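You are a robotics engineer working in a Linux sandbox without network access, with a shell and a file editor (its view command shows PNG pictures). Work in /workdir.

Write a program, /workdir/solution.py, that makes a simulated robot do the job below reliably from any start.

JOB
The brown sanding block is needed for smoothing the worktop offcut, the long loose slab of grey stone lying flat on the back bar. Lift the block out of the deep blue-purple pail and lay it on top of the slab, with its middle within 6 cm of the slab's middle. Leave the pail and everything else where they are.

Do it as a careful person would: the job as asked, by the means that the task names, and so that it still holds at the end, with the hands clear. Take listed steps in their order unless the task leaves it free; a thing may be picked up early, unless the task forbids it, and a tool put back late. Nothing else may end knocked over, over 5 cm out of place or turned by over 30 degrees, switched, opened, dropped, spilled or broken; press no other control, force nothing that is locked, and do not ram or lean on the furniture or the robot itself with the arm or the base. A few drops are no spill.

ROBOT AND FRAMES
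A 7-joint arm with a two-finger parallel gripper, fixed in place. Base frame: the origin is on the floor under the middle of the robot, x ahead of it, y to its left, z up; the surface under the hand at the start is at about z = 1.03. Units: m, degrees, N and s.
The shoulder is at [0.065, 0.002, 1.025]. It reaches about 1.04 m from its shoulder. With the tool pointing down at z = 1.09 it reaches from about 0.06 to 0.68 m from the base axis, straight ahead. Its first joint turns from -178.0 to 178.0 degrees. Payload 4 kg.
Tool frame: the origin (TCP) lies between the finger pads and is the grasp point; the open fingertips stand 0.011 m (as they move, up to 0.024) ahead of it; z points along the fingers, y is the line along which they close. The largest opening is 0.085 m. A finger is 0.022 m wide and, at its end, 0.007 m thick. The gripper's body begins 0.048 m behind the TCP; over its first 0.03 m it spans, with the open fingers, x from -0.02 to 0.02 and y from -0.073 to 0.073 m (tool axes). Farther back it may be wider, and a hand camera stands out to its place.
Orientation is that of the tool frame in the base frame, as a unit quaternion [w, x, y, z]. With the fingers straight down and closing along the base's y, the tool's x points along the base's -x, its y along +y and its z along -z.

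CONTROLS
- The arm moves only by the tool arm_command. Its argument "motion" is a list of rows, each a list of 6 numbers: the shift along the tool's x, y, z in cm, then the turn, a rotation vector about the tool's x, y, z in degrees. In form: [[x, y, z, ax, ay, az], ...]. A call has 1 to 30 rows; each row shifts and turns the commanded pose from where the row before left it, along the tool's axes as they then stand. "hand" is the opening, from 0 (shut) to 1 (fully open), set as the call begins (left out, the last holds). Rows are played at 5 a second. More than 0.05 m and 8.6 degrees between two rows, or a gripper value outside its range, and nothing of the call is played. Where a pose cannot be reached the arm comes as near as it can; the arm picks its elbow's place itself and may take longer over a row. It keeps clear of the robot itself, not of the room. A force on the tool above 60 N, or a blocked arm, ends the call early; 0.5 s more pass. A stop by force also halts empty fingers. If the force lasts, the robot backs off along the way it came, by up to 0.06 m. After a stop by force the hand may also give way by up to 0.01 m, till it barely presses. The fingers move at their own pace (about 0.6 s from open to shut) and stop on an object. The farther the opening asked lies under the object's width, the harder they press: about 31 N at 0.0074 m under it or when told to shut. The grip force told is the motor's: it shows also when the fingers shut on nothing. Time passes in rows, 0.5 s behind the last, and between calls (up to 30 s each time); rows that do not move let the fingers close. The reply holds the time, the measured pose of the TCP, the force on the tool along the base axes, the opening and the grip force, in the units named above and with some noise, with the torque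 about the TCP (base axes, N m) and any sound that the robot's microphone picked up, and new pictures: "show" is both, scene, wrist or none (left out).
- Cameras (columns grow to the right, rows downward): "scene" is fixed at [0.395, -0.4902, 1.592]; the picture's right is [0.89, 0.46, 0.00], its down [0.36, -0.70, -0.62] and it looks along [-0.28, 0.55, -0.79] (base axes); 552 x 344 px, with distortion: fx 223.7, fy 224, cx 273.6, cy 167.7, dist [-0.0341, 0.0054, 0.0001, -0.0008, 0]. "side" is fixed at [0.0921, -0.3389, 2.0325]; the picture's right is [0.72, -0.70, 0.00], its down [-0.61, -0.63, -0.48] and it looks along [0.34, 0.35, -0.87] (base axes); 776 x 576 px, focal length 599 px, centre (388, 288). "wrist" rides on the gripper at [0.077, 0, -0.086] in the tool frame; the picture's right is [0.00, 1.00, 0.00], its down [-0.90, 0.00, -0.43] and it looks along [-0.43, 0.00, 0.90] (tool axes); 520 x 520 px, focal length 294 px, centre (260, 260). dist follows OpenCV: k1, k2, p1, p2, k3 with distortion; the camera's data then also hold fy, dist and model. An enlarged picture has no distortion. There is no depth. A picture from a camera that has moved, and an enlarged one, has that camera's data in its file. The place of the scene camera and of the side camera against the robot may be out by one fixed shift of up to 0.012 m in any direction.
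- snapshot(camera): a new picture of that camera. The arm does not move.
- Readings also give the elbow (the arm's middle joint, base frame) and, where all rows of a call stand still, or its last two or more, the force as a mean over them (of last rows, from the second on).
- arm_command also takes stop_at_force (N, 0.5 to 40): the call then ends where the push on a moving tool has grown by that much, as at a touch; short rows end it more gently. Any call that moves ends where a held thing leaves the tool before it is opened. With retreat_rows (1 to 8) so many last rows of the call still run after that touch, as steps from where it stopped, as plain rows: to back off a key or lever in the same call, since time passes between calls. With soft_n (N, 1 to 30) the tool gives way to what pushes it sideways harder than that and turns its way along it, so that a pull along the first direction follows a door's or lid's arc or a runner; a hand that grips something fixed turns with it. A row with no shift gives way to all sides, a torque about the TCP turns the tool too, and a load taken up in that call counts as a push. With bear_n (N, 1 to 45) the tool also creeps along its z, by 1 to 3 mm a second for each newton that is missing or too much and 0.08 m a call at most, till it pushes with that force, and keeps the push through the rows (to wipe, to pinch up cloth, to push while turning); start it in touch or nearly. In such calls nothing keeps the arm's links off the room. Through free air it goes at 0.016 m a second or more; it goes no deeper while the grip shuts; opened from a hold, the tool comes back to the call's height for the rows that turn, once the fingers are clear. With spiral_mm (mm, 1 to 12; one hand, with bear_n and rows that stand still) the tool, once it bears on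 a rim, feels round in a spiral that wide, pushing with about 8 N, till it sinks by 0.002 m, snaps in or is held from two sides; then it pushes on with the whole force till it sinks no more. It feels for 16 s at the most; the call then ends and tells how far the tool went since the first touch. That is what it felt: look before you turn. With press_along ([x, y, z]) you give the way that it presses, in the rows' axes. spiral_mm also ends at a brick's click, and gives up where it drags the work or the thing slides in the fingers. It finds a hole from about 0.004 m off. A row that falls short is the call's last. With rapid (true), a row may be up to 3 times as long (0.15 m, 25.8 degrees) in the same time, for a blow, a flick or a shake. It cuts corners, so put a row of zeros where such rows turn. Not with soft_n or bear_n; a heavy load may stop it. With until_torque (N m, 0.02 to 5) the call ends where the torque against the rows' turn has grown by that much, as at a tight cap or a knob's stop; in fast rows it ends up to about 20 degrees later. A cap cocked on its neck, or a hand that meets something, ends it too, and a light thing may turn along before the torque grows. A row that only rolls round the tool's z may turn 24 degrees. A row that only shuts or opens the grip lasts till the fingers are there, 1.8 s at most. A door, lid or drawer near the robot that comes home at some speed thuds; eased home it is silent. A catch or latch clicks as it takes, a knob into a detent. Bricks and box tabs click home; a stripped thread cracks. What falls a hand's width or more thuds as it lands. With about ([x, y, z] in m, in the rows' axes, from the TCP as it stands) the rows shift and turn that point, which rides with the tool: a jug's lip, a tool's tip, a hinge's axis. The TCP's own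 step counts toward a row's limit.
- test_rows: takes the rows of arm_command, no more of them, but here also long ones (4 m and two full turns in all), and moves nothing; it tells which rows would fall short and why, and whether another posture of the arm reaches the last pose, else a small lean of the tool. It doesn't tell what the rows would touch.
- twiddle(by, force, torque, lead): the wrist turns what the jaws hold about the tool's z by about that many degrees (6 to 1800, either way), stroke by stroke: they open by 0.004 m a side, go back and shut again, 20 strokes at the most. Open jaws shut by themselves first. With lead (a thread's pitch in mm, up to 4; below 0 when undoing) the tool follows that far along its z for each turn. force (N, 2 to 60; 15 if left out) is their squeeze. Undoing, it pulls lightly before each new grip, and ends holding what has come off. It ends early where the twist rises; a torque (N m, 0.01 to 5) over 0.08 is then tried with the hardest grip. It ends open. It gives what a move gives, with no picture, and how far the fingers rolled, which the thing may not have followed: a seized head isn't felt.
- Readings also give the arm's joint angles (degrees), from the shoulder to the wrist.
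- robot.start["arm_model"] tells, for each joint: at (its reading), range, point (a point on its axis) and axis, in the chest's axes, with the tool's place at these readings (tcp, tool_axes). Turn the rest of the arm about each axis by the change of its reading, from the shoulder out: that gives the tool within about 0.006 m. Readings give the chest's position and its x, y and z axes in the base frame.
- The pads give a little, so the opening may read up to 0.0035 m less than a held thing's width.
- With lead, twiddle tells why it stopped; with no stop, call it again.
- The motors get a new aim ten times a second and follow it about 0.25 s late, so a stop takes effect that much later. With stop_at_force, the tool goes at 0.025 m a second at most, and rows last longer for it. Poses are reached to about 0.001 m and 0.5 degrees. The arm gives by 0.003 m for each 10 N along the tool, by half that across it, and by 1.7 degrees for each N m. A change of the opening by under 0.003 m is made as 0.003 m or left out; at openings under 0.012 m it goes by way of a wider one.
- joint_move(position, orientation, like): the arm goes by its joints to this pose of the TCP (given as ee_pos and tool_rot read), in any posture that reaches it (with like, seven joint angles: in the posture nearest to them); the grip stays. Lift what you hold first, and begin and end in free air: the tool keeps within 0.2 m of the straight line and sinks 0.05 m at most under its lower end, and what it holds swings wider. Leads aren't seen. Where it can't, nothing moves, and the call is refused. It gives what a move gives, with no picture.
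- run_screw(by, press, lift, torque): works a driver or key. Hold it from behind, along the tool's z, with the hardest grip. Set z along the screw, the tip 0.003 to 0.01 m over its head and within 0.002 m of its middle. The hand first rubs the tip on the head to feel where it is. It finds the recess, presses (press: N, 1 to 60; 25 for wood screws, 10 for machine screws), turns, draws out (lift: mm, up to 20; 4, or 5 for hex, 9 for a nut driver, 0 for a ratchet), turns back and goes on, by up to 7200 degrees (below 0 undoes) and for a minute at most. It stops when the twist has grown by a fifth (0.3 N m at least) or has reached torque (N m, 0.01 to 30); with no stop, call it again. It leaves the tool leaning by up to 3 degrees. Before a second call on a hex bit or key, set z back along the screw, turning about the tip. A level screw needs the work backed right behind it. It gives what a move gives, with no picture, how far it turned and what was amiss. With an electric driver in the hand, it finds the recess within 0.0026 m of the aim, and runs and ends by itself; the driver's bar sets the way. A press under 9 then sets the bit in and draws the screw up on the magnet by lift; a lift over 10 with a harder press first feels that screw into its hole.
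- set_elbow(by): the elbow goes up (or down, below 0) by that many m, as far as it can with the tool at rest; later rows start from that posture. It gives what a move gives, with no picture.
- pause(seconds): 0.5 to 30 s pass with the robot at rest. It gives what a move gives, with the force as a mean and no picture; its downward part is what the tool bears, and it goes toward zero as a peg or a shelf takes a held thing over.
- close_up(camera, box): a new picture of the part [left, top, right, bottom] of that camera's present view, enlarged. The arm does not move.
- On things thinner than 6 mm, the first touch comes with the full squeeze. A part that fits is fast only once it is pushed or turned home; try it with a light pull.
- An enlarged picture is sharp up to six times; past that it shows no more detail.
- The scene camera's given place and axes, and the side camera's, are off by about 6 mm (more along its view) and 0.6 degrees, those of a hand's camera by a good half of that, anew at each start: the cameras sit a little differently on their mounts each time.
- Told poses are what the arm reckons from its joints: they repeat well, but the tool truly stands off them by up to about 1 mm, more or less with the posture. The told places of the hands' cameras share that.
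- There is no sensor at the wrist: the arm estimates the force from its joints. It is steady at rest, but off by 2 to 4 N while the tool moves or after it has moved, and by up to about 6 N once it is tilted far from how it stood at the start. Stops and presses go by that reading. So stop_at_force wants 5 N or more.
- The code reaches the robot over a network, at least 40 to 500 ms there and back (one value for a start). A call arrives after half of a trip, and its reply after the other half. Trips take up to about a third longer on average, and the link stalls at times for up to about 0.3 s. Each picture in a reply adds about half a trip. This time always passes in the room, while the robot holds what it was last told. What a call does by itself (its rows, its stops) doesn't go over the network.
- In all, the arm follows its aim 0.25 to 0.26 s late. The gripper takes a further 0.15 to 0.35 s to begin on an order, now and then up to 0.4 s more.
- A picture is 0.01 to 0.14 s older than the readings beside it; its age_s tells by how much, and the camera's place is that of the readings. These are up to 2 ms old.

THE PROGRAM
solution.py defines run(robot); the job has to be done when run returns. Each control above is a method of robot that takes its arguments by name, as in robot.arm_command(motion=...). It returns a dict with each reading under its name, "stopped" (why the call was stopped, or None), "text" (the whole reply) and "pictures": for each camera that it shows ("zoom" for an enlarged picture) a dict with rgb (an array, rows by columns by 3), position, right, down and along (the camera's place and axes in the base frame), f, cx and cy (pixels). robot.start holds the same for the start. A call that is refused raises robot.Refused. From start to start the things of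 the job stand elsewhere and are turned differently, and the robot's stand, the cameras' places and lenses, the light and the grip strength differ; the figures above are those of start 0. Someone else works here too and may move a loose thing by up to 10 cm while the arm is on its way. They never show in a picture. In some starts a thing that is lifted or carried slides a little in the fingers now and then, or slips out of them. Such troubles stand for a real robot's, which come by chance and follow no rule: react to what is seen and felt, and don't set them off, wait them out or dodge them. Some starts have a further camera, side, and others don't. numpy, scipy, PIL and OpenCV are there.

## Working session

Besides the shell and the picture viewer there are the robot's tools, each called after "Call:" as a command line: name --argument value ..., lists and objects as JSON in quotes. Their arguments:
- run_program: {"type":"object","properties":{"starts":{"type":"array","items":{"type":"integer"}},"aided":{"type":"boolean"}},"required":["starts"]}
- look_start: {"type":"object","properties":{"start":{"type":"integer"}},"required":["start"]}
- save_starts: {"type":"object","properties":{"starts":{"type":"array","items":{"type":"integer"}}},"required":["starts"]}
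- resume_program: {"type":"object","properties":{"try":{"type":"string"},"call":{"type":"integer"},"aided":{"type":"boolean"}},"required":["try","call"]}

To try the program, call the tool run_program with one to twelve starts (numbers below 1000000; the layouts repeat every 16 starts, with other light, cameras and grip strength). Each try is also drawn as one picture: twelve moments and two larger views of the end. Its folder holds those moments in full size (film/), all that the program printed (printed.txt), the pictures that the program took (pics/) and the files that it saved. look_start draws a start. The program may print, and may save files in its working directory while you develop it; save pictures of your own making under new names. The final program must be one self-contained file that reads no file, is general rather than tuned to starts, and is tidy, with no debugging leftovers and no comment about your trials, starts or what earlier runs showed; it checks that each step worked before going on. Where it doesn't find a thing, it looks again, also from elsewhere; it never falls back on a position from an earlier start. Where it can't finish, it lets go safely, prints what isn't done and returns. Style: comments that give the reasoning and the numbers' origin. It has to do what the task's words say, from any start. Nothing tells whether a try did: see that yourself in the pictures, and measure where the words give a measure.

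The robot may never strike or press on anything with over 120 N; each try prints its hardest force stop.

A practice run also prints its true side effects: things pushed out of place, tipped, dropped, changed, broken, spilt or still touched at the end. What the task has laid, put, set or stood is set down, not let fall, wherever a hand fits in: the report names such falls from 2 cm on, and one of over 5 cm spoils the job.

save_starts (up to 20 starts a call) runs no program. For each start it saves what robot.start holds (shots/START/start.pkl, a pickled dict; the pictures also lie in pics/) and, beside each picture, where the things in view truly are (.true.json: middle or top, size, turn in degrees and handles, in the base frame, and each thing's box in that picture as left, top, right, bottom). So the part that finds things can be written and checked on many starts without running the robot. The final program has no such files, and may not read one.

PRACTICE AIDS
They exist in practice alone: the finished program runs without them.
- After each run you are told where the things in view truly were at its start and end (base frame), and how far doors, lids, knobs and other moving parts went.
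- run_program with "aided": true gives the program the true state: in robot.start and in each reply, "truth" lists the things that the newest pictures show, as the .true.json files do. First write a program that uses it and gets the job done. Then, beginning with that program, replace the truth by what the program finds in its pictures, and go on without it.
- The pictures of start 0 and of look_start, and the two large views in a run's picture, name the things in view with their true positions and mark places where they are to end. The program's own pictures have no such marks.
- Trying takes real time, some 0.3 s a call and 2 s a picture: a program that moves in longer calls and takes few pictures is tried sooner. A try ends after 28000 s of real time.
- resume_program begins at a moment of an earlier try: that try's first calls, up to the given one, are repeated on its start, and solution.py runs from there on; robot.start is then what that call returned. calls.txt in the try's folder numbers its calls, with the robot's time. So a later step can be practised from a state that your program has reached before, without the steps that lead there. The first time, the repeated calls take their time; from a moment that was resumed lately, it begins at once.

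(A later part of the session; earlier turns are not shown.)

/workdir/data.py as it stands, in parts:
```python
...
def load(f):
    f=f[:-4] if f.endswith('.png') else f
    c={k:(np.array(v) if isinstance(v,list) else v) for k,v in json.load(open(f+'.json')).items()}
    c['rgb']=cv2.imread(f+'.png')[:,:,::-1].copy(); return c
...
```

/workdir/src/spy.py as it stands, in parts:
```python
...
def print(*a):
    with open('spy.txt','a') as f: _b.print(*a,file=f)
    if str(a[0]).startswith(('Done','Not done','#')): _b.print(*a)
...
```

```bash
cd /workdir && cat src/b_block.py
```

```text
def brown_patches(view):
    """Middle and yaw of each solid patch of about the block's size that is browner than its surroundings."""
    cell = 0.003
    points = view.level_grid(SLAB_Z + 0.02, cell)
    pixels = view.project(points)
    seen = sample(view.free, pixels) > 0.99
    image = sample(cv2.GaussianBlur(view.log, (0, 0), 1.0), pixels)
    patches = []
    # Red against blue finds it on grey stone; more weight on red finds it in the dark pail.
    # The light decides which contrast cuts it out cleanly, so a range of them is tried.
    for red_weight, contrasts in ((1.0, (0.15, 0.25, 0.4, 0.6, 0.8)), (2.0, (0.4, 0.8, 1.3, 1.8))):
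        brown = np.where(seen, red_weight * image[..., 0] - image[..., 2], -9).astype(np.float32)
        raised = cv2.morphologyEx(brown, cv2.MORPH_TOPHAT, disc(16))   # keeps what is under 0.1 wide
        for contrast in contrasts:
            mask = cv2.morphologyEx((raised > contrast).astype(np.uint8), cv2.MORPH_OPEN, disc(2))
            for line in cv2.findContours(mask, cv2.RETR_EXTERNAL, cv2.CHAIN_APPROX_NONE)[0]:
                (column, row), sides, angle = cv2.minAreaRect(line)
                area = cv2.contourArea(line)
                # From two thirds of the block's smallest face to a little over its largest.
                if area * cell**2 < 0.0012 or not 0.05 < max(sides) * cell < 0.15 or min(sides) * cell > 0.095:
                    continue
                solid = area / (sides[0] * sides[1])
                red, green, blue = np.median(image[filled(seen.shape, line)], axis=0)
                if solid > 0.7 and red > blue and 0.05 < red - green < 0.75:   # brown, not red
                    patches.append((solid, points[round(row), round(column)], 90 * (sides[0] > sides[1]) - angle))
    distinct = []
    for _, centre, yaw in sorted(patches, key=lambda patch: -patch[0]):
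        if all(np.linalg.norm(centre - other) > 0.012 for other, _ in distinct):
            distinct.append((centre, yaw))
    return distinct


def top_edges(block):
    """The upper face's outline as 16 pieces of 8 points, and the way outward from each piece."""
    corners = block.apply(np.array([[1, 1, 1], [-1, 1, 1], [-1, -1, 1], [1, -1, 1]]) * block.size / 2)
    along = np.linspace(0.08, 0.92, 32)[:, None]   # the corners are rounded
    points = np.array([a + along * (b - a) for a, b in zip(corners, np.roll(corners, -1, 0))])
    outward = block.turn.apply([[0, 1, 0], [-1, 0, 0], [0, -1, 0], [1, 0, 0]])
    return points.reshape(16, 8, 3), np.repeat(outward, 4, axis=0)


def edge_marks(view, block, search):
    """For each piece of the outline: the pixel where it shows, if it is in view, if an edge is there."""
    points, outward = top_edges(block)
    shifts = np.linspace(-search, search, 41)
    sight = view.origin - points.mean(1)
    pixel = np.linalg.norm(sight[0]) / view.focal
    gap = max(1.5 * pixel, search / 6, 0.0012)

    def profile(image, extra):
        moved = points[:, :, None] + outward[:, None, None] * (shifts + extra)[:, None]
        return sample(image, view.project(moved.reshape(128, 41, 3))).reshape(16, 8, 41, -1).mean(1)

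    # Beyond the edge lies the block's own side, which is darker, or the ground, which is less red.
    side_shows = (sight * outward).sum(1) / (sight @ block.turn.apply(UP)) * block.size[2] > 2.5 * pixel
    weights = np.where(side_shows[:, None], [1.0, 0.0, -0.2], [1.3, 0.0, -1.0])
    inner = profile(view.rgb, -gap)
    drop = ((inner - profile(view.rgb, gap)) * weights[:, None]).sum(-1)
    best = np.arange(16), np.argmax(drop * (1 - 0.3 * (shifts / search)**2), axis=1)
    seen = profile(view.free, 0.0)[best][:, 0] > 0.99
    marks = view.project(points.mean(1) + outward * shifts[best[1], None])
    return marks, seen, seen & (drop[best] > 0.1 * inner[best][:, 0] + 3)


# A fit's unknowns are shift and turn in the block's axes, and the pixels by which blur swells
# the outline. Each is pulled toward the guess, in pixels per unit; a hard pull holds it.
ANYHOW = np.array([1, 1, 30, 2, 2, 0.1, 1.5])
SLIDING = np.array([1, 1, 1e4, 1e3, 1e3, 0.1, 1])
BETWEEN_PADS = np.array([30, 300, 30, 1e3, 2, 100, 1.5])
SURE = 0.75   # the quality that other brown things, having at most three of the sides, cannot reach


def fit_block(views, guess, pull):
    """Move the guess till its outline lies on the edges in the pictures.

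    Gives the block, and for each of its four sides the share that lies on an edge.
    """
    def posed(change):
        moved = guess * Pose(change[:3], Rotation.from_rotvec(change[3:6]))
        return Block(moved.position, moved.turn, guess.size)

    def misses(change):
        points, _ = top_edges(posed(change))
        result = []
        for view, (marks, _, found) in zip(views, sightings):
            start, end = view.project(points[:, 0]), view.project(points[:, -1])
            normal = (end - start)[:, ::-1] * [1, -1] / np.linalg.norm(end - start, axis=1, keepdims=True)
            result.append((((marks - start) * normal).sum(1) - change[6]) * found)
        return np.concatenate(result)

    change = np.zeros(7)
    for search in (0.018, 0.012, 0.006, 0.004):
        sightings = [edge_marks(view, posed(change), search) for view in views]
        change = least_squares(lambda c: np.r_[misses(c), pull * c], change, loss="soft_l1",
                               x_scale=[0.01] * 3 + [0.2] * 3 + [5]).x
    block = posed(change)
    seen, found = (np.concatenate([sighting[i] for sighting in sightings]) for i in (1, 2))
    pixel = np.repeat([np.linalg.norm(block.position - view.origin) / view.focal for view in views], 16)
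    agree = found & (np.abs(misses(change)) < np.maximum(1.3, 0.0015 / pixel))
    return block, agree.reshape(-1, 4, 4).sum((0, 2)) / np.maximum(seen.reshape(-1, 4, 4).sum((0, 2)), 2)


def find_block(views):
    """The best fit, with its quality, to any brown patch of the last view, with any face up."""
    best = None, 0.0
    for (centre, yaw), order in product(brown_patches(views[-1]), ([0, 1, 2], [0, 2, 1], [1, 2, 0])):
        size = BLOCK_SIZE[order]
        top = views[-1].on_level(views[-1].project(centre), (BAR_Z + SLAB_Z) / 2 + size[2])
        block, sides = fit_block(views, Block(top - size[2] / 2 * UP, about("z", yaw), size), ANYHOW)
        quality = (sides.mean() + sides.min()) / 2
        # It has to rest on the bar or the slab; a single view misjudges heights by up to 0.02.
        if quality > best[1] and BAR_Z - 0.025 < block.points[:, 2].min() < SLAB_Z + 0.025:
            best = block, quality
    return best


def settled(block, views, pail, slab):
    """The block put level on what bears it, unless it truly leans.

    Two views give the slant to about 4 degrees; with one end on the slab it leans by 10 or more.
    """
    if block.slant > 7:
        return block
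    margin = slab.margin(block.position)
    on_slab = margin > 0 if abs(margin) > 0.025 else block.position[2] - block.size[2] / 2 > (BAR_Z + SLAB_Z) / 2
    ground = PAIL_FLOOR_Z if in_pail(block.position, pail) else SLAB_Z if on_slab else BAR_Z
    length = block.turn.apply([1.0, 0.0, 0.0])
    level = Block(np.r_[block.position[:2], ground + block.size[2] / 2],
                  about("z", np.degrees(np.arctan2(length[1], length[0]))), block.size)
    return fit_block(views, level, SLIDING)[0]


def follow_block(view, guesses, pull):
    """The block near the first of the guesses that fits, or None. The hand may hide or shade one side."""
    for guess in guesses:
        block, sides = fit_block([view], guess, pull)
        if np.sort(sides)[1:].mean() >= SURE:
            return block
    return None


def find_load(view, tool, load):
    """The held block in the tool's frame, or None. It may have swung or slid between the pads."""
    guesses = (tool * Pose(slide * UP, about("y", swing)) * load
               for swing, slide in product((0, 15, -15, 30, -30, 50, -50), (0.0, 0.012)))
    block = follow_block(view, guesses, BETWEEN_PADS)
    return block and tool.inverse() * block
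```

```bash
cd /workdir && cat src/c_plan.py
```

```text
# ---------------------------------------------------------------- planning

MARGIN = 0.03    # room kept on free ways: the pail's place is good to 0.01, and a held block may sag
HIGH_Z = 1.30    # a joint move may sink by 0.05; from here the fingertips still clear the rim


def posture(pose):
    """The wrist's distance from the shoulder, and about the joint angles of the elbow-up posture."""
    fingers, across = pose.turn.apply([[0.0, 0.0, 1.0], [0.0, 1.0, 0.0]])
    wrist = pose.position - WRIST_TO_TCP * fingers - SHOULDER
    span = np.linalg.norm(wrist)
    swing = bearing(wrist + SHOULDER)
    elbow = np.arccos(np.clip((span**2 - UPPER_ARM**2 - FOREARM**2) / (2 * UPPER_ARM * FOREARM), -1, 1))
    upper = np.arccos(wrist[2] / span) - np.arctan2(FOREARM * np.sin(elbow), UPPER_ARM + FOREARM * np.cos(elbow))
    forearm = np.sin(upper + elbow) * direction(swing) + np.cos(upper + elbow) * UP
    bend = np.degrees(np.arccos(np.clip(forearm @ fingers, -1, 1)))
    roll = wrap(np.degrees(np.arctan2(across[0], -across[1])) - swing)
    return span, np.array([swing, np.degrees(upper), 0.0, np.degrees(elbow), 0.0, bend, roll])


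def in_reach(pose):
    span, joints = posture(pose)
    return span <= REACH and joints[5] <= WRIST_BEND


def leaned(pose, degrees):
    """The pose with the fingers pointing further outward, which brings the wrist nearer and lower."""
    lean = Rotation.from_rotvec(np.radians(degrees) * direction(bearing(pose.position) - 90))
    return Pose(pose.position, lean * pose.turn)


def within_reach(pose):
    return next((p for p in (leaned(pose, degrees) for degrees in range(45)) if in_reach(p)), pose)


def eye_pose(place):
    """A high pose that has the place a little above the picture's middle, clear of the fingers."""
    for tilt in range(25, 61, 5):
        # At a tilt of 25 the camera looks straight down, from 0.03 ahead of the TCP and 0.36 over the bar.
        back = 0.03 + 0.36 * np.tan(np.radians(tilt - 20))
        pose = Pose(np.r_[place[:2], HIGH_Z] - back * direction(bearing(place)), tool_turn(bearing(place), tilt))
        if in_reach(pose):
            break
    return pose


def tube_points(radius, z):
    return np.array([radius * direction(a) + h * UP for a in range(0, 360, 30) for h in np.arange(*z, 0.015)])


# What stands behind the fingers, in the tool's frame.
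WRIST_POINTS = np.vstack([
    box_points((0.058, 0.106), (-0.022, 0.022), (-0.116, -0.077)),    # hand camera
    box_points((0.04, 0.08), (-0.047, 0.047), (-0.185, -0.135)),      # the housing above it
    box_points((-0.06, -0.035), (-0.02, 0.02), (-0.135, -0.085)),     # the box on the other side
    tube_points(0.042, (-0.24, -0.075)),                              # the gripper's body
    tube_points(0.06, (-0.37, -0.24)),                                # the arm's last links
])


def tip_length(gap):
    """How far the fingertips stand ahead of the TCP: they advance on an arc as they close."""
    return np.interp(gap, (0.0, 0.03, 0.062, 0.074, FULL_GAP), (0.024, 0.023, 0.0185, 0.015, 0.011))


def hand_points(gap):
    """Points on the outline of the hand, in the tool's frame, with the jaws this far apart."""
    pad, tip = gap / 2, tip_length(gap)
    # Half width, y and z along one finger: the pad's tip, up its back, the knuckle, the link's root.
    corners = np.array([[0.011, pad, tip], [0.011, pad + 0.008, tip], [0.011, pad + 0.009, tip - 0.026],
                        [0.019, pad + 0.031, tip - 0.048], [0.019, 0.069, -0.09]])
    finger = np.vstack([np.linspace(a, b, 4) for a, b in zip(corners, corners[1:])])
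    return np.vstack([finger * [x, y, 1] for x in (-1, 1) for y in (-1, 1)] + [WRIST_POINTS])


def in_pail(point, pail):
    return np.linalg.norm(point[:2] - pail) < PAIL_RADII[1] - PAIL_WALL


def pail_room(points, pail, inside):
    """The least distance of points from the pail, for points that belong inside or outside it."""
    radial = np.linalg.norm(points[..., :2] - pail, axis=-1)
    wall = np.interp(points[..., 2], (BAR_Z, RIM_Z), PAIL_RADII)
    gap = wall - PAIL_WALL - radial if inside else radial - wall
    over = np.maximum(points[..., 2] - RIM_Z, 0.0)
    return np.where(gap > 0, np.hypot(gap, over), np.where(over > 0, over, gap)).min(-1)


def free_room(points, pail):
    """How far points keep off the pail, and over the height of the slab."""
    return min(pail_room(points, pail, inside=False), points[:, 2].min() - SLAB_Z)


SIDESTEPS = np.array([[x, y, 0.0] for x, y in product(np.linspace(-0.012, 0.012, 7), repeat=2)])


def way_up(start, shape, pail, rise=0.0):
    """Poses that raise a shape (tool frame) into free air, by rise at least, edging away from the pail's wall."""
    inside = in_pail(start.position, pail)
    across = start.turn.apply([0.0, 1.0, 0.0])
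    # Till the pads are past the block they move in their own plane only.
    way = [start, start.shifted(0.035 * (UP - across[2] * across))]
    while way[-1].position[2] < start.position[2] + rise or free_room(way[-1].apply(shape), pail) < MARGIN:
        pose = within_reach(way[-1].shifted(0.02 * UP))
        room = pail_room(pose.apply(shape) + SIDESTEPS[:, None], pail, inside)
        best = np.argmax(np.minimum(room, MARGIN + 0.005) - 0.2 * np.linalg.norm(SIDESTEPS, axis=1))
        way.append(within_reach(pose.shifted(SIDESTEPS[best])))
    return way


def way_over(start, end, shape, pail, low=False):
    """Poses on the straight line between two in free air, raised where the pail is in the way.

    With low, it comes down as soon as there is room, so that a load is not high for long.
    """
    # Turns are blended as seen from the shoulder, which keeps the last joint off its stops.
    first, last = (about("z", -bearing(pose.position)) * pose.turn for pose in (start, end))
    shift, spin = end.position - start.position, (first.inv() * last).as_rotvec()
    count = 1 + int(max(np.linalg.norm(shift) / 0.025, np.linalg.norm(spin) / np.radians(5)))
    way = []
    for share in np.linspace(0, 1, count + 1):
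        position = start.position + share * shift
        way.append(Pose(position, about("z", bearing(position)) * first * Rotation.from_rotvec(share * spin)))

    def at(pose, z):
        return within_reach(Pose(np.r_[pose.position[:2], z], pose.turn))

    heights = np.array([end.position[2] if low else pose.position[2] for pose in way])
    for index, pose in enumerate(way):
        while free_room(at(pose, heights[index]).apply(shape), pail) < MARGIN - 0.005:
            heights[index] += 0.01
    if low:
        # A height is kept for one pose more on either side, and given up on a steep slope.
        apart = np.abs(np.subtract.outer(range(count + 1), range(count + 1)))
        heights = np.max(heights - 0.05 * np.maximum(apart - 1, 0), axis=1)
    return [at(pose, z) for pose, z in zip(way[1:], heights[1:])] + [end]


def rest_pose(load, spot):
    """The tool's pose with its load on the slab at this spot, lengthwise from the shoulder.

    A block that stood on an edge is set down at 40 degrees: it tips over from 26 on.
    """
    block = Block(np.r_[spot, SLAB_Z], about("z", bearing(spot)) * about("x", 40 * load.on_edge), load.size)
    depth = np.abs(block.turn.as_matrix()[2]) @ load.size / 2
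    return block.shifted(depth * UP) * load.inverse()


def reaches(load, spot):
    return in_reach(rest_pose(load, spot).shifted(MARGIN * UP))


def plan_spot(load, slab):
    """The slab's middle, or, if this grip doesn't reach so far, a spot toward it and well off the edges."""
    if reaches(load, slab.centre):
        return slab.centre
    spots = [slab.centre + x * direction(slab.yaw)[:2] + y * direction(slab.yaw + 90)[:2]
             for x, y in product(np.linspace(-0.08, 0.08, 9), np.linspace(-0.32, 0.32, 33))]
    spots.sort(key=lambda spot: np.linalg.norm(spot - slab.centre) - slab.margin(spot))
    return next((spot for spot in spots if reaches(load, spot)), None)


@dataclass
class Grasp:
    pose: Pose      # of the tool
    gap: float      # between the jaws, on the way in
    load: Block     # the block in the tool's frame, once the pads have squared it
    merit: float    # in m of room


def try_grasp(block, pail, slab, tilt, roll, along, gap):
    """The grasp across the block with this slant of the hand, as deep as the ground allows, or None."""
    width, height = block.size[1:]
    turn = about("x", roll) * tool_turn(0, tilt)
    pose = block * Pose(np.array([along, 0.0, height / 2 - 0.015]), turn)
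    hand = np.vstack([HANDS[gap], HANDS[width]])
    points = pose.apply(hand)
    inside = in_pail(block.position, pail)
    # The slab's edge is known to 0.015. Beside it, the pads take only what stands higher than it.
    ground = np.where(slab.margin(points) > -0.015, SLAB_Z + 0.002, PAIL_FLOOR_Z + 0.003 * inside)
    pose = pose.shifted(max(0.0, np.max(ground - points[:, 2])) * block.turn.apply(UP))
    tips = (block.inverse() * pose).apply([[0.0, y, tip_length(width)] for y in (-width / 2, width / 2)])
    bite = height / 2 - tips[:, 2].max()
    load = Pose(np.zeros(3), tool_turn(0, tilt).inv()) * Block(-(block.inverse() * pose).position, Rotation.identity(), block.size)
    palm_room = 0.048 + load.position[2] - np.abs(load.turn.as_matrix()[2]) @ block.size / 2
    fingers, wrist_roll = pose.turn.apply(UP), abs(posture(pose)[1][6])
    # A strong slant is easy for the wrist only away from the shoulder.
    awkward = fingers[2] > -0.87 and abs(wrap(np.degrees(np.arctan2(fingers[1], fingers[0])) - bearing(pose.position))) > 45
    if bite < 0.004 or palm_room < 0.008 or wrist_roll > 160 or awkward or not in_reach(pose.shifted(0.02 * UP)):
        return None
    # Room and a deep bite count most, then reaching the goal in one go. The rest prefers
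    # a grip at the middle, wide open, square to the block and tilted as the wrist likes it.
    merit = (min(pail_room(pose.apply(hand), pail, inside), 0.025) + 0.5 * min(bite, 0.02)
             + 0.005 * (not block.on_edge and reaches(load, slab.centre))
             - 0.05 * abs(along) - 0.003 * (gap < FULL_GAP) - 3e-4 * abs(roll) - 2e-5 * abs(tilt - 10) - 1e-4 * max(wrist_roll - 70, 0))
    return Grasp(pose, gap, load, merit)


def plan_grasp(block, pail, slab, failed):
    """The best grasp that is unlike the failed ones and has a way in past the pail, or None."""
    grasps = [try_grasp(block * Block(np.zeros(3), about("z", half_turn), block.size), pail, slab,
                        tilt, roll, share * block.size[0], gap)
              for half_turn, tilt, roll, share, gap in product(
                  (0, 180), (-15, -7, 0, 6, 12, 18, 25, 32, 40, 48, 55), (0, -8, 8, -15, 15),
                  (0.0, -0.11, 0.11, -0.23, 0.23), (FULL_GAP, NARROW_GAPS[block.size[1]]))]
    grasps = [replace(grasp, merit=grasp.merit - 0.004 * sum(grasp.pose.near(pose, 0.015, 12) for pose in failed))
              for grasp in grasps if grasp]
    best, best_merit = None, -np.inf
    for grasp in sorted(grasps, key=lambda grasp: -grasp.merit)[:12]:
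        hand = HANDS[grasp.gap]
        room = min(pail_room(pose.apply(hand), pail, in_pail(block.position, pail))
                   for pose in way_up(grasp.pose, hand, pail))
        merit = grasp.merit + min(room, 0.025)
        if room > -0.003 and merit > best_merit:
            best, best_merit = grasp, merit
    return best


# The narrow opening leaves 0.006 on either side of the block, twice the camera's error.
NARROW_GAPS = {width: width + 0.012 for width in BLOCK_SIZE[1:]}
HANDS = {gap: hand_points(gap) for gap in (FULL_GAP, *NARROW_GAPS, *NARROW_GAPS.values())}
```

```bash
cd /workdir && cat src/d_job.py; cat src/spy.py; cat src/dev_drag.py
```

```text
# ---------------------------------------------------------------- acting

class Arm:
    """Moves the tool along poses of the base frame, and keeps the newest readings."""

    def __init__(self, robot):
        self.robot = robot
        self.reply = robot.start

    @property
    def pose(self):
        w, x, y, z = self.reply["tool_rot"]
        return Pose(np.array(self.reply["ee_pos"]), Rotation.from_quat([x, y, z, w]))

    @property
    def gap(self):
        return self.reply["finger_gap"]

    def follow(self, way, step=0.03, **options):
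        """Go through the poses in rows of at most step and 6 degrees. True if it got to the last one."""
        rows = []
        for start, end in zip([self.pose] + way, way):
            shift, spin = end.position - start.position, (start.turn.inv() * end.turn).as_rotvec()
            count = 1 + int(max(np.linalg.norm(shift) / step, np.linalg.norm(spin) / np.radians(6.1)))
            for index in range(count):
                axes = start.turn * Rotation.from_rotvec(spin * index / count)
                rows.append((np.r_[100 * axes.inv().apply(shift), np.degrees(spin)] / count).tolist())
        for first in range(0, len(rows), 30):
            self.reply = self.robot.arm_command(motion=rows[first:first + 30], **options)
            if self.reply["stopped"]:
                return False
        return self.pose.near(way[-1], 0.012, 4)

    def swing(self, pose):
        """Go between two high poses: by the joints, which also sets the elbow right, or else straight."""
        x, y, z, w = pose.turn.as_quat().tolist()
        try:
            self.reply = self.robot.joint_move(position=pose.position.tolist(), orientation=[w, x, y, z],
                                               like=posture(pose)[1].tolist())
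        except self.robot.Refused:
            self.follow([pose])

    def set_gap(self, gap):
        self.reply = self.robot.arm_command(motion=[[0.0] * 6], hand=float(min(gap / FULL_GAP, 1.0)))

    def holds(self, load):
        """The pads give by 0.0035 at most, and empty jaws shut on through."""
        return abs(self.gap - load.size[1]) < 0.006 and self.reply["gripper_force"] > 5

    def look(self, holding=False):
        return View(self.robot.snapshot(camera="wrist")["pictures"]["wrist"], holding)


# Where the survey looks from: bearing, distance from the shoulder's axis, height and tilt.
# The first four cover the bar as far as the arm reaches; the others are for looking again.
STANDS = [Pose(np.r_[SHOULDER[:2], z] + distance * direction(heading), tool_turn(heading, tilt))
          for heading, distance, z, tilt in (
              (15, 0.30, 1.43, 35), (55, 0.50, 1.38, 35), (60, 0.62, 1.38, 52), (-25, 0.30, 1.43, 35),
              (-30, 0.50, 1.36, 25), (5, 0.55, 1.36, 30), (35, 0.58, 1.36, 40), (80, 0.55, 1.38, 45))]
PAIL_SEEN = 0.35    # a rim in view scores about 0.5 or more, anything else under 0.25
CLOSE_ENOUGH = 0.025   # the job's 0.06, less 0.02 for the error in the slab's place and 0.015 for the block's
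ROUNDS = 12


class Job:
    def __init__(self, robot):
        self.arm = Arm(robot)
        self.pail = self.slab = None
        self.failed = []   # tool poses at which a grasp came to nothing

    def do(self):
        """Work in rounds till the block is seen in its place. Gives what is left undone, or None."""
        start = self.arm.pose
        # The wrist can't bend enough to rise with the fingers straight down.
        self.arm.follow([leaned(Pose(np.r_[start.position[:2], HIGH_Z + 0.03], start.turn), 25)], hand=1.0)
        laid, undone = False, None
        for _ in range(ROUNDS):
            views = self.survey()
            if not views:
                undone = "the pail and the slab were not both found"
                continue
            block = self.search(views)
            if not block:
                undone = "the block was not found"
                continue
            off = np.linalg.norm(block.position[:2] - self.slab.centre)
            if laid and off < CLOSE_ENOUGH and block.slant < 1 and not block.on_edge:
                print(f"Done: the block lies on the slab, {100 * off:.1f} cm from its middle.")
                return None
            undone = f"the block was last seen {100 * off:.0f} cm from the slab's middle and could not be laid there"
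            load = self.pick(block)
            laid = bool(load) and self.lay(load)
            self.withdraw()
        return undone

    def survey(self):
        """Find pail and slab. Gives the pictures, or None if no number of them would do."""
        views, sightings = [], []
        for stand in STANDS:
            self.arm.swing(stand)
            views.append(self.arm.look())
            sightings.append(find_pail(views[-1]))
            pail, score = max(sightings, key=lambda sighting: sighting[1])
            slab = len(views) >= 4 and score > PAIL_SEEN and find_slab(views, pail)
            if slab:
                self.pail, self.slab = pail, slab
                return views
        return None

    def search(self, views):
        """Find the block: where the survey showed something like it, or else in and round the pail and along the slab."""
        likely = sorted((find_block([view]) for view in views), key=lambda fit: -fit[1])
        places = [block.position[:2] for block, quality in likely if quality > 0.5]
        places += [self.pail] + [self.pail + 0.17 * direction(a)[:2] for a in (90, 180, 0, -90)]
        places += [self.slab.centre + y * direction(self.slab.yaw + 90)[:2] for y in (-0.3, 0.0, 0.3)]
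        return next(filter(None, map(self.locate, places)), None)

    def locate(self, place):
        """The block near this place, from two close views that are 0.08 or so apart, or None."""
        views = []
        for side, back in ((0.05, 0.0), (-0.03, 0.0), (0.0, 0.08), (0.0, -0.06)):
            # Beside the pail, the views are taken from further out, to see under its flaring wall.
            away = place - self.pail
            outward = 0.0 if in_pail(place, self.pail) else np.interp(np.linalg.norm(away), (0.16, 0.24), (0.35, 0.0))
            offset = side * direction(bearing(place) + 90) - back * direction(bearing(place))
            eye = eye_pose(place + outward * away + offset[:2])
            if views:
                self.arm.follow([eye])
            else:
                self.arm.swing(eye)
            views.append(self.arm.look())
            pail, score = find_pail(views[-1])
            if score > PAIL_SEEN:
                self.pail = pail
            block, quality = find_block(views[-2:])
            if len(views) > 1 and quality >= SURE:
                return settled(block, views[-2:], self.pail, self.slab)
            if quality > 0.5:
                place = block.position[:2]
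            elif len(views) > 1 and quality < 0.25:
                break
        return None

    def pick(self, block):
        """Close the jaws on the block. Gives it in the tool's frame, or None with the jaws open."""
        grasp = plan_grasp(block, self.pail, self.slab, self.failed)
        if not grasp:
            return None
        self.failed.append(grasp.pose)
        hand = HANDS[grasp.gap]
        way = way_up(grasp.pose, hand, self.pail, rise=0.09)[::-1]
        if not self.arm.follow(way_over(self.arm.pose, way[0], hand, self.pail), hand=float(grasp.gap / FULL_GAP)):
            return None
        # Things may be moved meanwhile, so it goes down by feel and checks the block's place on the way.
        for leg in (way[:1], way[1:-2]):
            seen = self.arm.follow(leg, stop_at_force=8) and follow_block(self.arm.look(), [block], SLIDING)
            if not seen or not seen.near(block, 0.012, 8):
                return None
        correction = seen * block.inverse()
        self.arm.follow([correction * pose for pose in way[-2:]], step=0.004, stop_at_force=7)
        if not self.arm.pose.near(correction * grasp.pose, 0.004, 4):
            return None
        self.arm.set_gap(0.0)
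        if not self.arm.holds(grasp.load):
            self.arm.set_gap(grasp.gap)
            return None
        self.failed.pop()
        return grasp.load

    def lay(self, load):
        """Carry the held block to the slab and let go of it there. True if it was set down flat."""
        load = self.carry(load)
        if not load:
            return False
        touched = self.lower(load)
        self.arm.set_gap(NARROW_GAPS[load.size[1]] if load.on_edge else FULL_GAP)
        return touched and not load.on_edge

    def carry(self, load):
        """Bring the block to just over its spot. Gives it as it then sits in the jaws, or None if it slipped out."""
        for _ in range(8):
            shape = np.vstack([HANDS[load.size[1]], load.points])
            spot = plan_spot(load, self.slab)
            if spot is None:
                break
            tool, goal = self.arm.pose, rest_pose(load, spot)
            goal = goal.shifted((SLAB_Z + MARGIN - goal.apply(shape)[:, 2].min()) * UP)
            if tool.near(goal, 0.012, 4):
                break
            if free_room(tool.apply(shape), self.pail) < MARGIN / 2:
                self.arm.follow(way_up(tool, shape, self.pail)[1:], step=0.021)
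            else:
                self.arm.follow(way_over(tool, goal, shape, self.pail, low=True))
            if not self.arm.holds(load):
                return None
            load = find_load(self.arm.look(holding=True), self.arm.pose, load) or load
        return load

    def lower(self, load):
        """Go down at 0.01 a second till the block bears on something. True if that is the slab."""
        def height():
            return (self.arm.pose * load).points[:, 2].min() - SLAB_Z

        bottom = self.arm.pose.shifted((BAR_Z - 0.01 - SLAB_Z - height()) * UP)
        # The force reading wanders by up to 4 N, so a stop well above the slab is put to the test again.
        for _ in range(3):
            self.arm.follow([bottom], step=0.002, stop_at_force=6)
            if height() < 0.006 or not self.arm.holds(load):
                break
        return self.arm.holds(load) and abs(height()) < 0.01

    def withdraw(self):
        """Take the empty hand up and out to a high pose, and open it."""
        start, hand = self.arm.pose, hand_points(self.arm.gap)
        way = way_up(start, hand, self.pail, rise=0.09) if start.position[2] < RIM_Z + 0.04 else [start]
        self.arm.follow(way + way_over(way[-1], eye_pose(start.position), hand, self.pail))
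        self.arm.set_gap(FULL_GAP)


def run(robot):
    undone = Job(robot).do()
    if undone:
        print(f"Not done: {undone}.")


# ---- development only
import time as _time, json as _json, builtins as _b
def print(*a):
    with open('spy.txt','a') as f: _b.print(*a,file=f)
    if str(a[0]).startswith(('Done','Not done','#')): _b.print(*a)
np.set_printoptions(precision=3, suppress=True, linewidth=200)
def _fmt(x):
    if isinstance(x, Block): 
        a=x.turn.apply([1,0,0]); return f"Block({x.position} yaw {np.degrees(np.arctan2(a[1],a[0])):.0f} slant {x.slant:.1f} h {x.size[2]})"
    if isinstance(x, Pose): return f"Pose({x.position} z {x.turn.apply(UP)} x {x.turn.apply([1,0,0])})"
    if isinstance(x, Grasp): return f"Grasp({_fmt(x.pose)} gap {x.gap} merit {x.merit:.4f} load {_fmt(x.load)})"
    if isinstance(x, (tuple, list)): return "["+", ".join(_fmt(y) for y in x)+"]"
    if isinstance(x, float): return f"{x:.3f}"
    if isinstance(x, View): return "view"
    return str(x)
def _spy(owner, name):
    f = owner[name] if isinstance(owner, dict) else getattr(owner, name)
    def g(*a, **k):
        t=_time.process_time(); r = f(*a, **k); print(f"   {name} -> {_fmt(r)} ({_time.process_time()-t:.1f}s)"); return r
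    if isinstance(owner, dict): owner[name]=g
    else: setattr(owner, name, g)
for _n in ("find_pail","find_slab","find_block","settled","follow_block","plan_grasp","plan_spot"): _spy(globals(), _n)
for _n in ("pick","carry","lower","lay"): _spy(Job, _n)
class _Robot:
    def __init__(s, r): s.r=r; s.start=r.start; s.Refused=r.Refused; s.n=0; s.T={t['name']:t for t in r.start.get('truth',[])}; s.log={}
    def __getattr__(s, name):
        def call(**k):
            try: r=getattr(s.r,name)(**k)
            except s.Refused as e:
                print("REFUSED", name, e, k.get('position'), k.get('like')); raise
            s.n+=1
            if 'ee_pos' in r:
                print(s.n, name, len(k.get('motion',[])), {a:b for a,b in k.items() if a in ('hand','stop_at_force')}, 't',r['time'], r['ee_pos'], np.round(r['joint angles']).astype(int), 'F',r['contact_force'], 'gap',r['finger_gap'], r['gripper_force'], ('STOP '+r['stopped'][:75]) if r['stopped'] else '')
            else:
                new={t['name']:t for t in r.get('truth',[])}; s.T.update(new); s.log[s.n]=dict(s.T)
                if new: _json.dump(s.log,open('log.json','w'))
                print(s.n, name, ' '.join(f"{n.split()[-1]} {t['centre']} {t['yaw']} {t['tilt']}" for n,t in new.items() if 'tape' not in n))
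            return r
        return call
_run = run
def run(robot): _run(_Robot(robot))

def run(robot):
    robot=_Robot(robot); job=Job(robot); arm=job.arm; T=robot.T
    start=arm.pose
    arm.follow([leaned(Pose(np.r_[start.position[:2], HIGH_Z + 0.03], start.turn), 25)], hand=1.0)
    for s in (STANDS[0],STANDS[3]): arm.swing(s); arm.look()
    c=np.array(T['sanding block']['centre']); arm.swing(eye_pose(c)); arm.look()
    def show(tag): arm.look(); print('#',tag,T['sanding block']['centre'],T['sanding block']['yaw'],T['purple pail']['centre'],arm.pose.position,arm.reply['contact_force'],arm.reply['stopped'])
    R=tool_turn(0,10); arm.set_gap(0)
    arm.follow([within_reach(Pose(np.r_[c[:2],1.27],R)),Pose(np.r_[c[:2],1.11],R)])
    arm.follow([Pose(np.r_[c[:2],1.07],R)],step=0.002,stop_at_force=6); show('touch')
    for bear,d in ((6,[0,0.03,0]),(12,[0,-0.03,0]),(20,[0,0.03,0])):
        arm.follow([arm.pose.shifted(np.zeros(3))]*5,bear_n=bear); show('bear')
        arm.follow([arm.pose.shifted(np.array(d))],step=0.003,bear_n=bear); show(f'drag {bear}')
    arm.follow([arm.pose.shifted(0.05*UP)]); show('up')
```

```bash
cd /workdir && cat data.py mm.py t_plan.py; cat old/src1/dev_drop.py; ls runs | head -50; python3 - <<'E'
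import json,glob,numpy as np
for s in range(16):
    T={}
    for f in glob.glob(f'/workdir/shots/{s}/pics/*.true.json'):
        d=json.load(open(f))
        for t in (d if isinstance(d,list) else d.get('things',[])): T[t['name']]=t
    if not T: continue
    print(s, {n.split()[-1]:(t['centre'][:2],t.get('yaw')) for n,t in T.items()})
E
```

```text
import json,glob,cv2,numpy as np
def load(f):
    f=f[:-4] if f.endswith('.png') else f
    c={k:(np.array(v) if isinstance(v,list) else v) for k,v in json.load(open(f+'.json')).items()}
    c['rgb']=cv2.imread(f+'.png')[:,:,::-1].copy(); return c
def wrist(d): return [load(f) for f in sorted(glob.glob(d+'/pics/*wrist.png'))]
def truth(d): return json.load(open(d+'/truth.json'))
import sys,glob,cv2,numpy as np
def mont(files,out,cols,size=None,gamma=1.0):
    ims=[]
    for f in files:
        im=cv2.imread(f) if isinstance(f,str) else f
        if size: im=cv2.resize(im,size,interpolation=cv2.INTER_AREA)
        if gamma!=1: im=(255*(im/255.)**gamma).astype(np.uint8)
        ims.append(im)
    while len(ims)%cols: ims.append(ims[0]*0)
    cv2.imwrite(out,np.vstack([np.hstack(ims[i:i+cols]) for i in range(0,len(ims),cols)]))
exec(open('solution.py').read())
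import time
for c,s,yaw in (((.459,-.33),(.504,.295),3),((.59,-.064),(.548,.703),5),((.59,-.24),(.63,.36),0)):
    pail=np.array(c); slab=Slab(np.array(s),yaw)
    b=Block(np.r_[c,1.049],about('z',0),BLOCK_SIZE)
    g=plan_grasp(b,pail,slab,[])
    shape=np.vstack([HANDS[0.062],g.load.points])
    print(_fmt(g.pose*g.load))
    w=way_up(g.pose,shape,pail); print([ _fmt(p) for p in w[-2:]])
    spot=plan_spot(g.load,slab); goal=rest_pose(g.load,spot).shifted(MARGIN*UP)
    t=time.time(); w2=way_over(w[-1],goal,shape,pail,True); print(time.time()-t); print(np.array([np.r_[p.position,np.degrees(np.arccos(-p.turn.apply(UP)[2]))] for p in w2]).T)
    b=Block(np.r_[spot,1.065],about('z',bearing(spot)),BLOCK_SIZE); g=plan_grasp(b,pail,slab,[]); plan_spot(g.load,slab)


def ring(az,r,z,tilt):
    return SHOULDER*[1,1,0]+r*direction(az)+z*UP, tool_turn(az,tilt)
def run(robot):
    import json
    arm=Arm(robot); T={t['name']:t for t in robot.start['truth']}; log=[]
    def snap(tag):
        r=robot.snapshot(camera='wrist'); T.update({t['name']:t for t in r['truth']}); log.append((tag,dict(T),arm.reply['finger_gap']))
        json.dump(log,open('log.json','w')); b=T['sanding block']; print('   snap',tag,b['centre'],b['yaw'],b['tilt'],b['foot_top_z'],b['size'])
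    p,R=arm.pose
    arm.follow([(np.r_[p[:2],1.33],leaned(p,R,25))])
    arm.swing(*ring(-25,.30,1.43,35)); snap('sweep')
    s=T['worktop offcut']; slab=Slab(np.array(s['centre'][:2]),s['yaw']); pail=np.array(T['purple pail']['centre'][:2])
    b=T['sanding block']; c=np.array(b['centre'])
    grip,way,room=plan_grasp(Block(c,about('z',b['yaw']),BLOCK_SIZE),pail,slab.centre)
    arm.swing(*within_reach(np.r_[way[-1][0][:2],1.30],way[-1][1]))
    arm.follow(way[::-1],hand=1); arm.grip(0); arm.follow(way[1:]); p,R=arm.pose
    mode=MODES[round(c[1],3)]
    end=slab.centre+about('z',slab.yaw).apply([0,-0.42*np.sign(np.cos(np.radians(slab.yaw))),0])[:2]
    if mode[0]=='rim': arm.follow([within_reach(p+[0,mode[1],0],R)])
    if mode[0]=='edge': arm.follow([within_reach(np.r_[end[0],end[1]+mode[1],p[2]],R)])
    if mode[0]=='roll':
        arm.follow([within_reach(np.r_[0.5,end[1]+0.2,p[2]],R)]); arm.follow([(np.r_[0.5,end[1]+0.2,mode[2]],about('x',mode[1])*tool_turn(0,mode[3]))])
    print(arm.reply['stopped'],arm.pose[0]); arm.grip(1); robot.pause(seconds=1); snap('dropped')
    p,R=arm.pose; arm.follow([within_reach(np.r_[p[:2],1.31],tool_turn(0,25))])
    for az in (15,-25): arm.swing(*ring(az,.30,1.43,35)); snap('sweep')
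    c=np.array(T['sanding block']['centre'])
    arm.swing(*within_reach(np.r_[c[:2],1.30],tool_turn(bearing(c),25))); snap('hover')
    arm.follow([within_reach(np.r_[c[:2]+[-0.07,0.05],1.28],tool_turn(bearing(c)-10,35))]); snap('hover2')
    json.dump(T,open('truth.json','w'))
MODES={-0.33:('rim',0.11),-0.2:('rim',0.14),-0.089:('edge',-0.012),-0.163:('roll',75,1.14,12),-0.147:('rim',0.125),-0.167:('edge',0.008),-0.183:('rim',0.155),-0.23:('rim',0.10),-0.24:('roll',0,1.2,75),-0.28:('roll',-55,1.25,12)}
002_start3
003_start0
003_start1
003_start10
003_start11
003_start12
003_start2
003_start3
003_start5
003_start6
003_start7
003_start8
003_start9
004_start0
004_start10
004_start12
004_start6
005_start0
005_start12
005_start9
006_start0
006_start1
006_start10
006_start11
006_start2
006_start3
006_start5
006_start7
006_start8
006_start9
007_start16
007_start17
007_start18
007_start19
007_start21
007_start22
007_start23
007_start24
007_start25
007_start26
007_start27
008_start25
008_start26
0 {'block': ([0.459, -0.33], 0.0), 'offcut': ([0.504, 0.295], 3.0), 'pail': ([0.459, -0.33], 0.0), 'roll': ([0.679, -0.27], 0.0)}
1 {'block': ([0.49, -0.2], 0.0), 'offcut': ([0.501, 0.374], -6.0)}
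2 {'block': ([0.54, -0.089], 0.0), 'offcut': ([0.556, 0.549], -171.0), 'pail': ([0.54, -0.089], 0.0)}
3 {'block': ([0.54, -0.163], 0.0), 'offcut': ([0.599, 0.526], 3.0), 'pail': ([0.54, -0.163], 0.0), 'roll': ([0.76, -0.103], 0.0)}
5 {'block': ([0.49, -0.147], 0.0), 'offcut': ([0.53, 0.453], 0.0), 'pail': ([0.49, -0.147], 0.0)}
6 {'block': ([0.59, -0.064], 0.0), 'offcut': ([0.548, 0.703], -175.0)}
7 {'block': ([0.54, -0.167], 0.0), 'offcut': ([0.607, 0.478], -3.0), 'pail': ([0.54, -0.167], 0.0), 'roll': ([0.76, -0.107], 0.0)}
8 {'block': ([0.59, -0.183], 0.0), 'offcut': ([0.59, 0.553], -13.0), 'pail': ([0.59, -0.183], 0.0)}
9 {'block': ([0.482, -0.23], 0.0), 'offcut': ([0.58, 0.342], -5.0), 'pail': ([0.482, -0.23], 0.0), 'roll': ([0.702, -0.17], 0.0)}
10 {'block': ([0.59, -0.24], 0.0), 'offcut': ([0.63, 0.36], 0.0), 'pail': ([0.59, -0.24], 0.0)}
11 {'block': ([0.489, -0.28], 0.0), 'offcut': ([0.502, 0.321], -3.0)}
12 {'block': ([0.59, -0.072], 0.0), 'offcut': ([0.682, 0.508], 1.0), 'pail': ([0.59, -0.072], 0.0)}
13 {'block': ([0.49, -0.208], 0.0), 'offcut': ([0.509, 0.443], -172.0), 'pail': ([0.49, -0.208], 0.0), 'roll': ([0.71, -0.148], 0.0)}
14 {'block': ([0.54, -0.246], 0.0), 'offcut': ([0.501, 0.329], -6.0), 'pail': ([0.54, -0.246], 0.0), 'roll': ([0.76, -0.186], 0.0)}
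15 {'block': ([0.54, -0.214], 0.0), 'offcut': ([0.58, 0.386], 0.0)}
```

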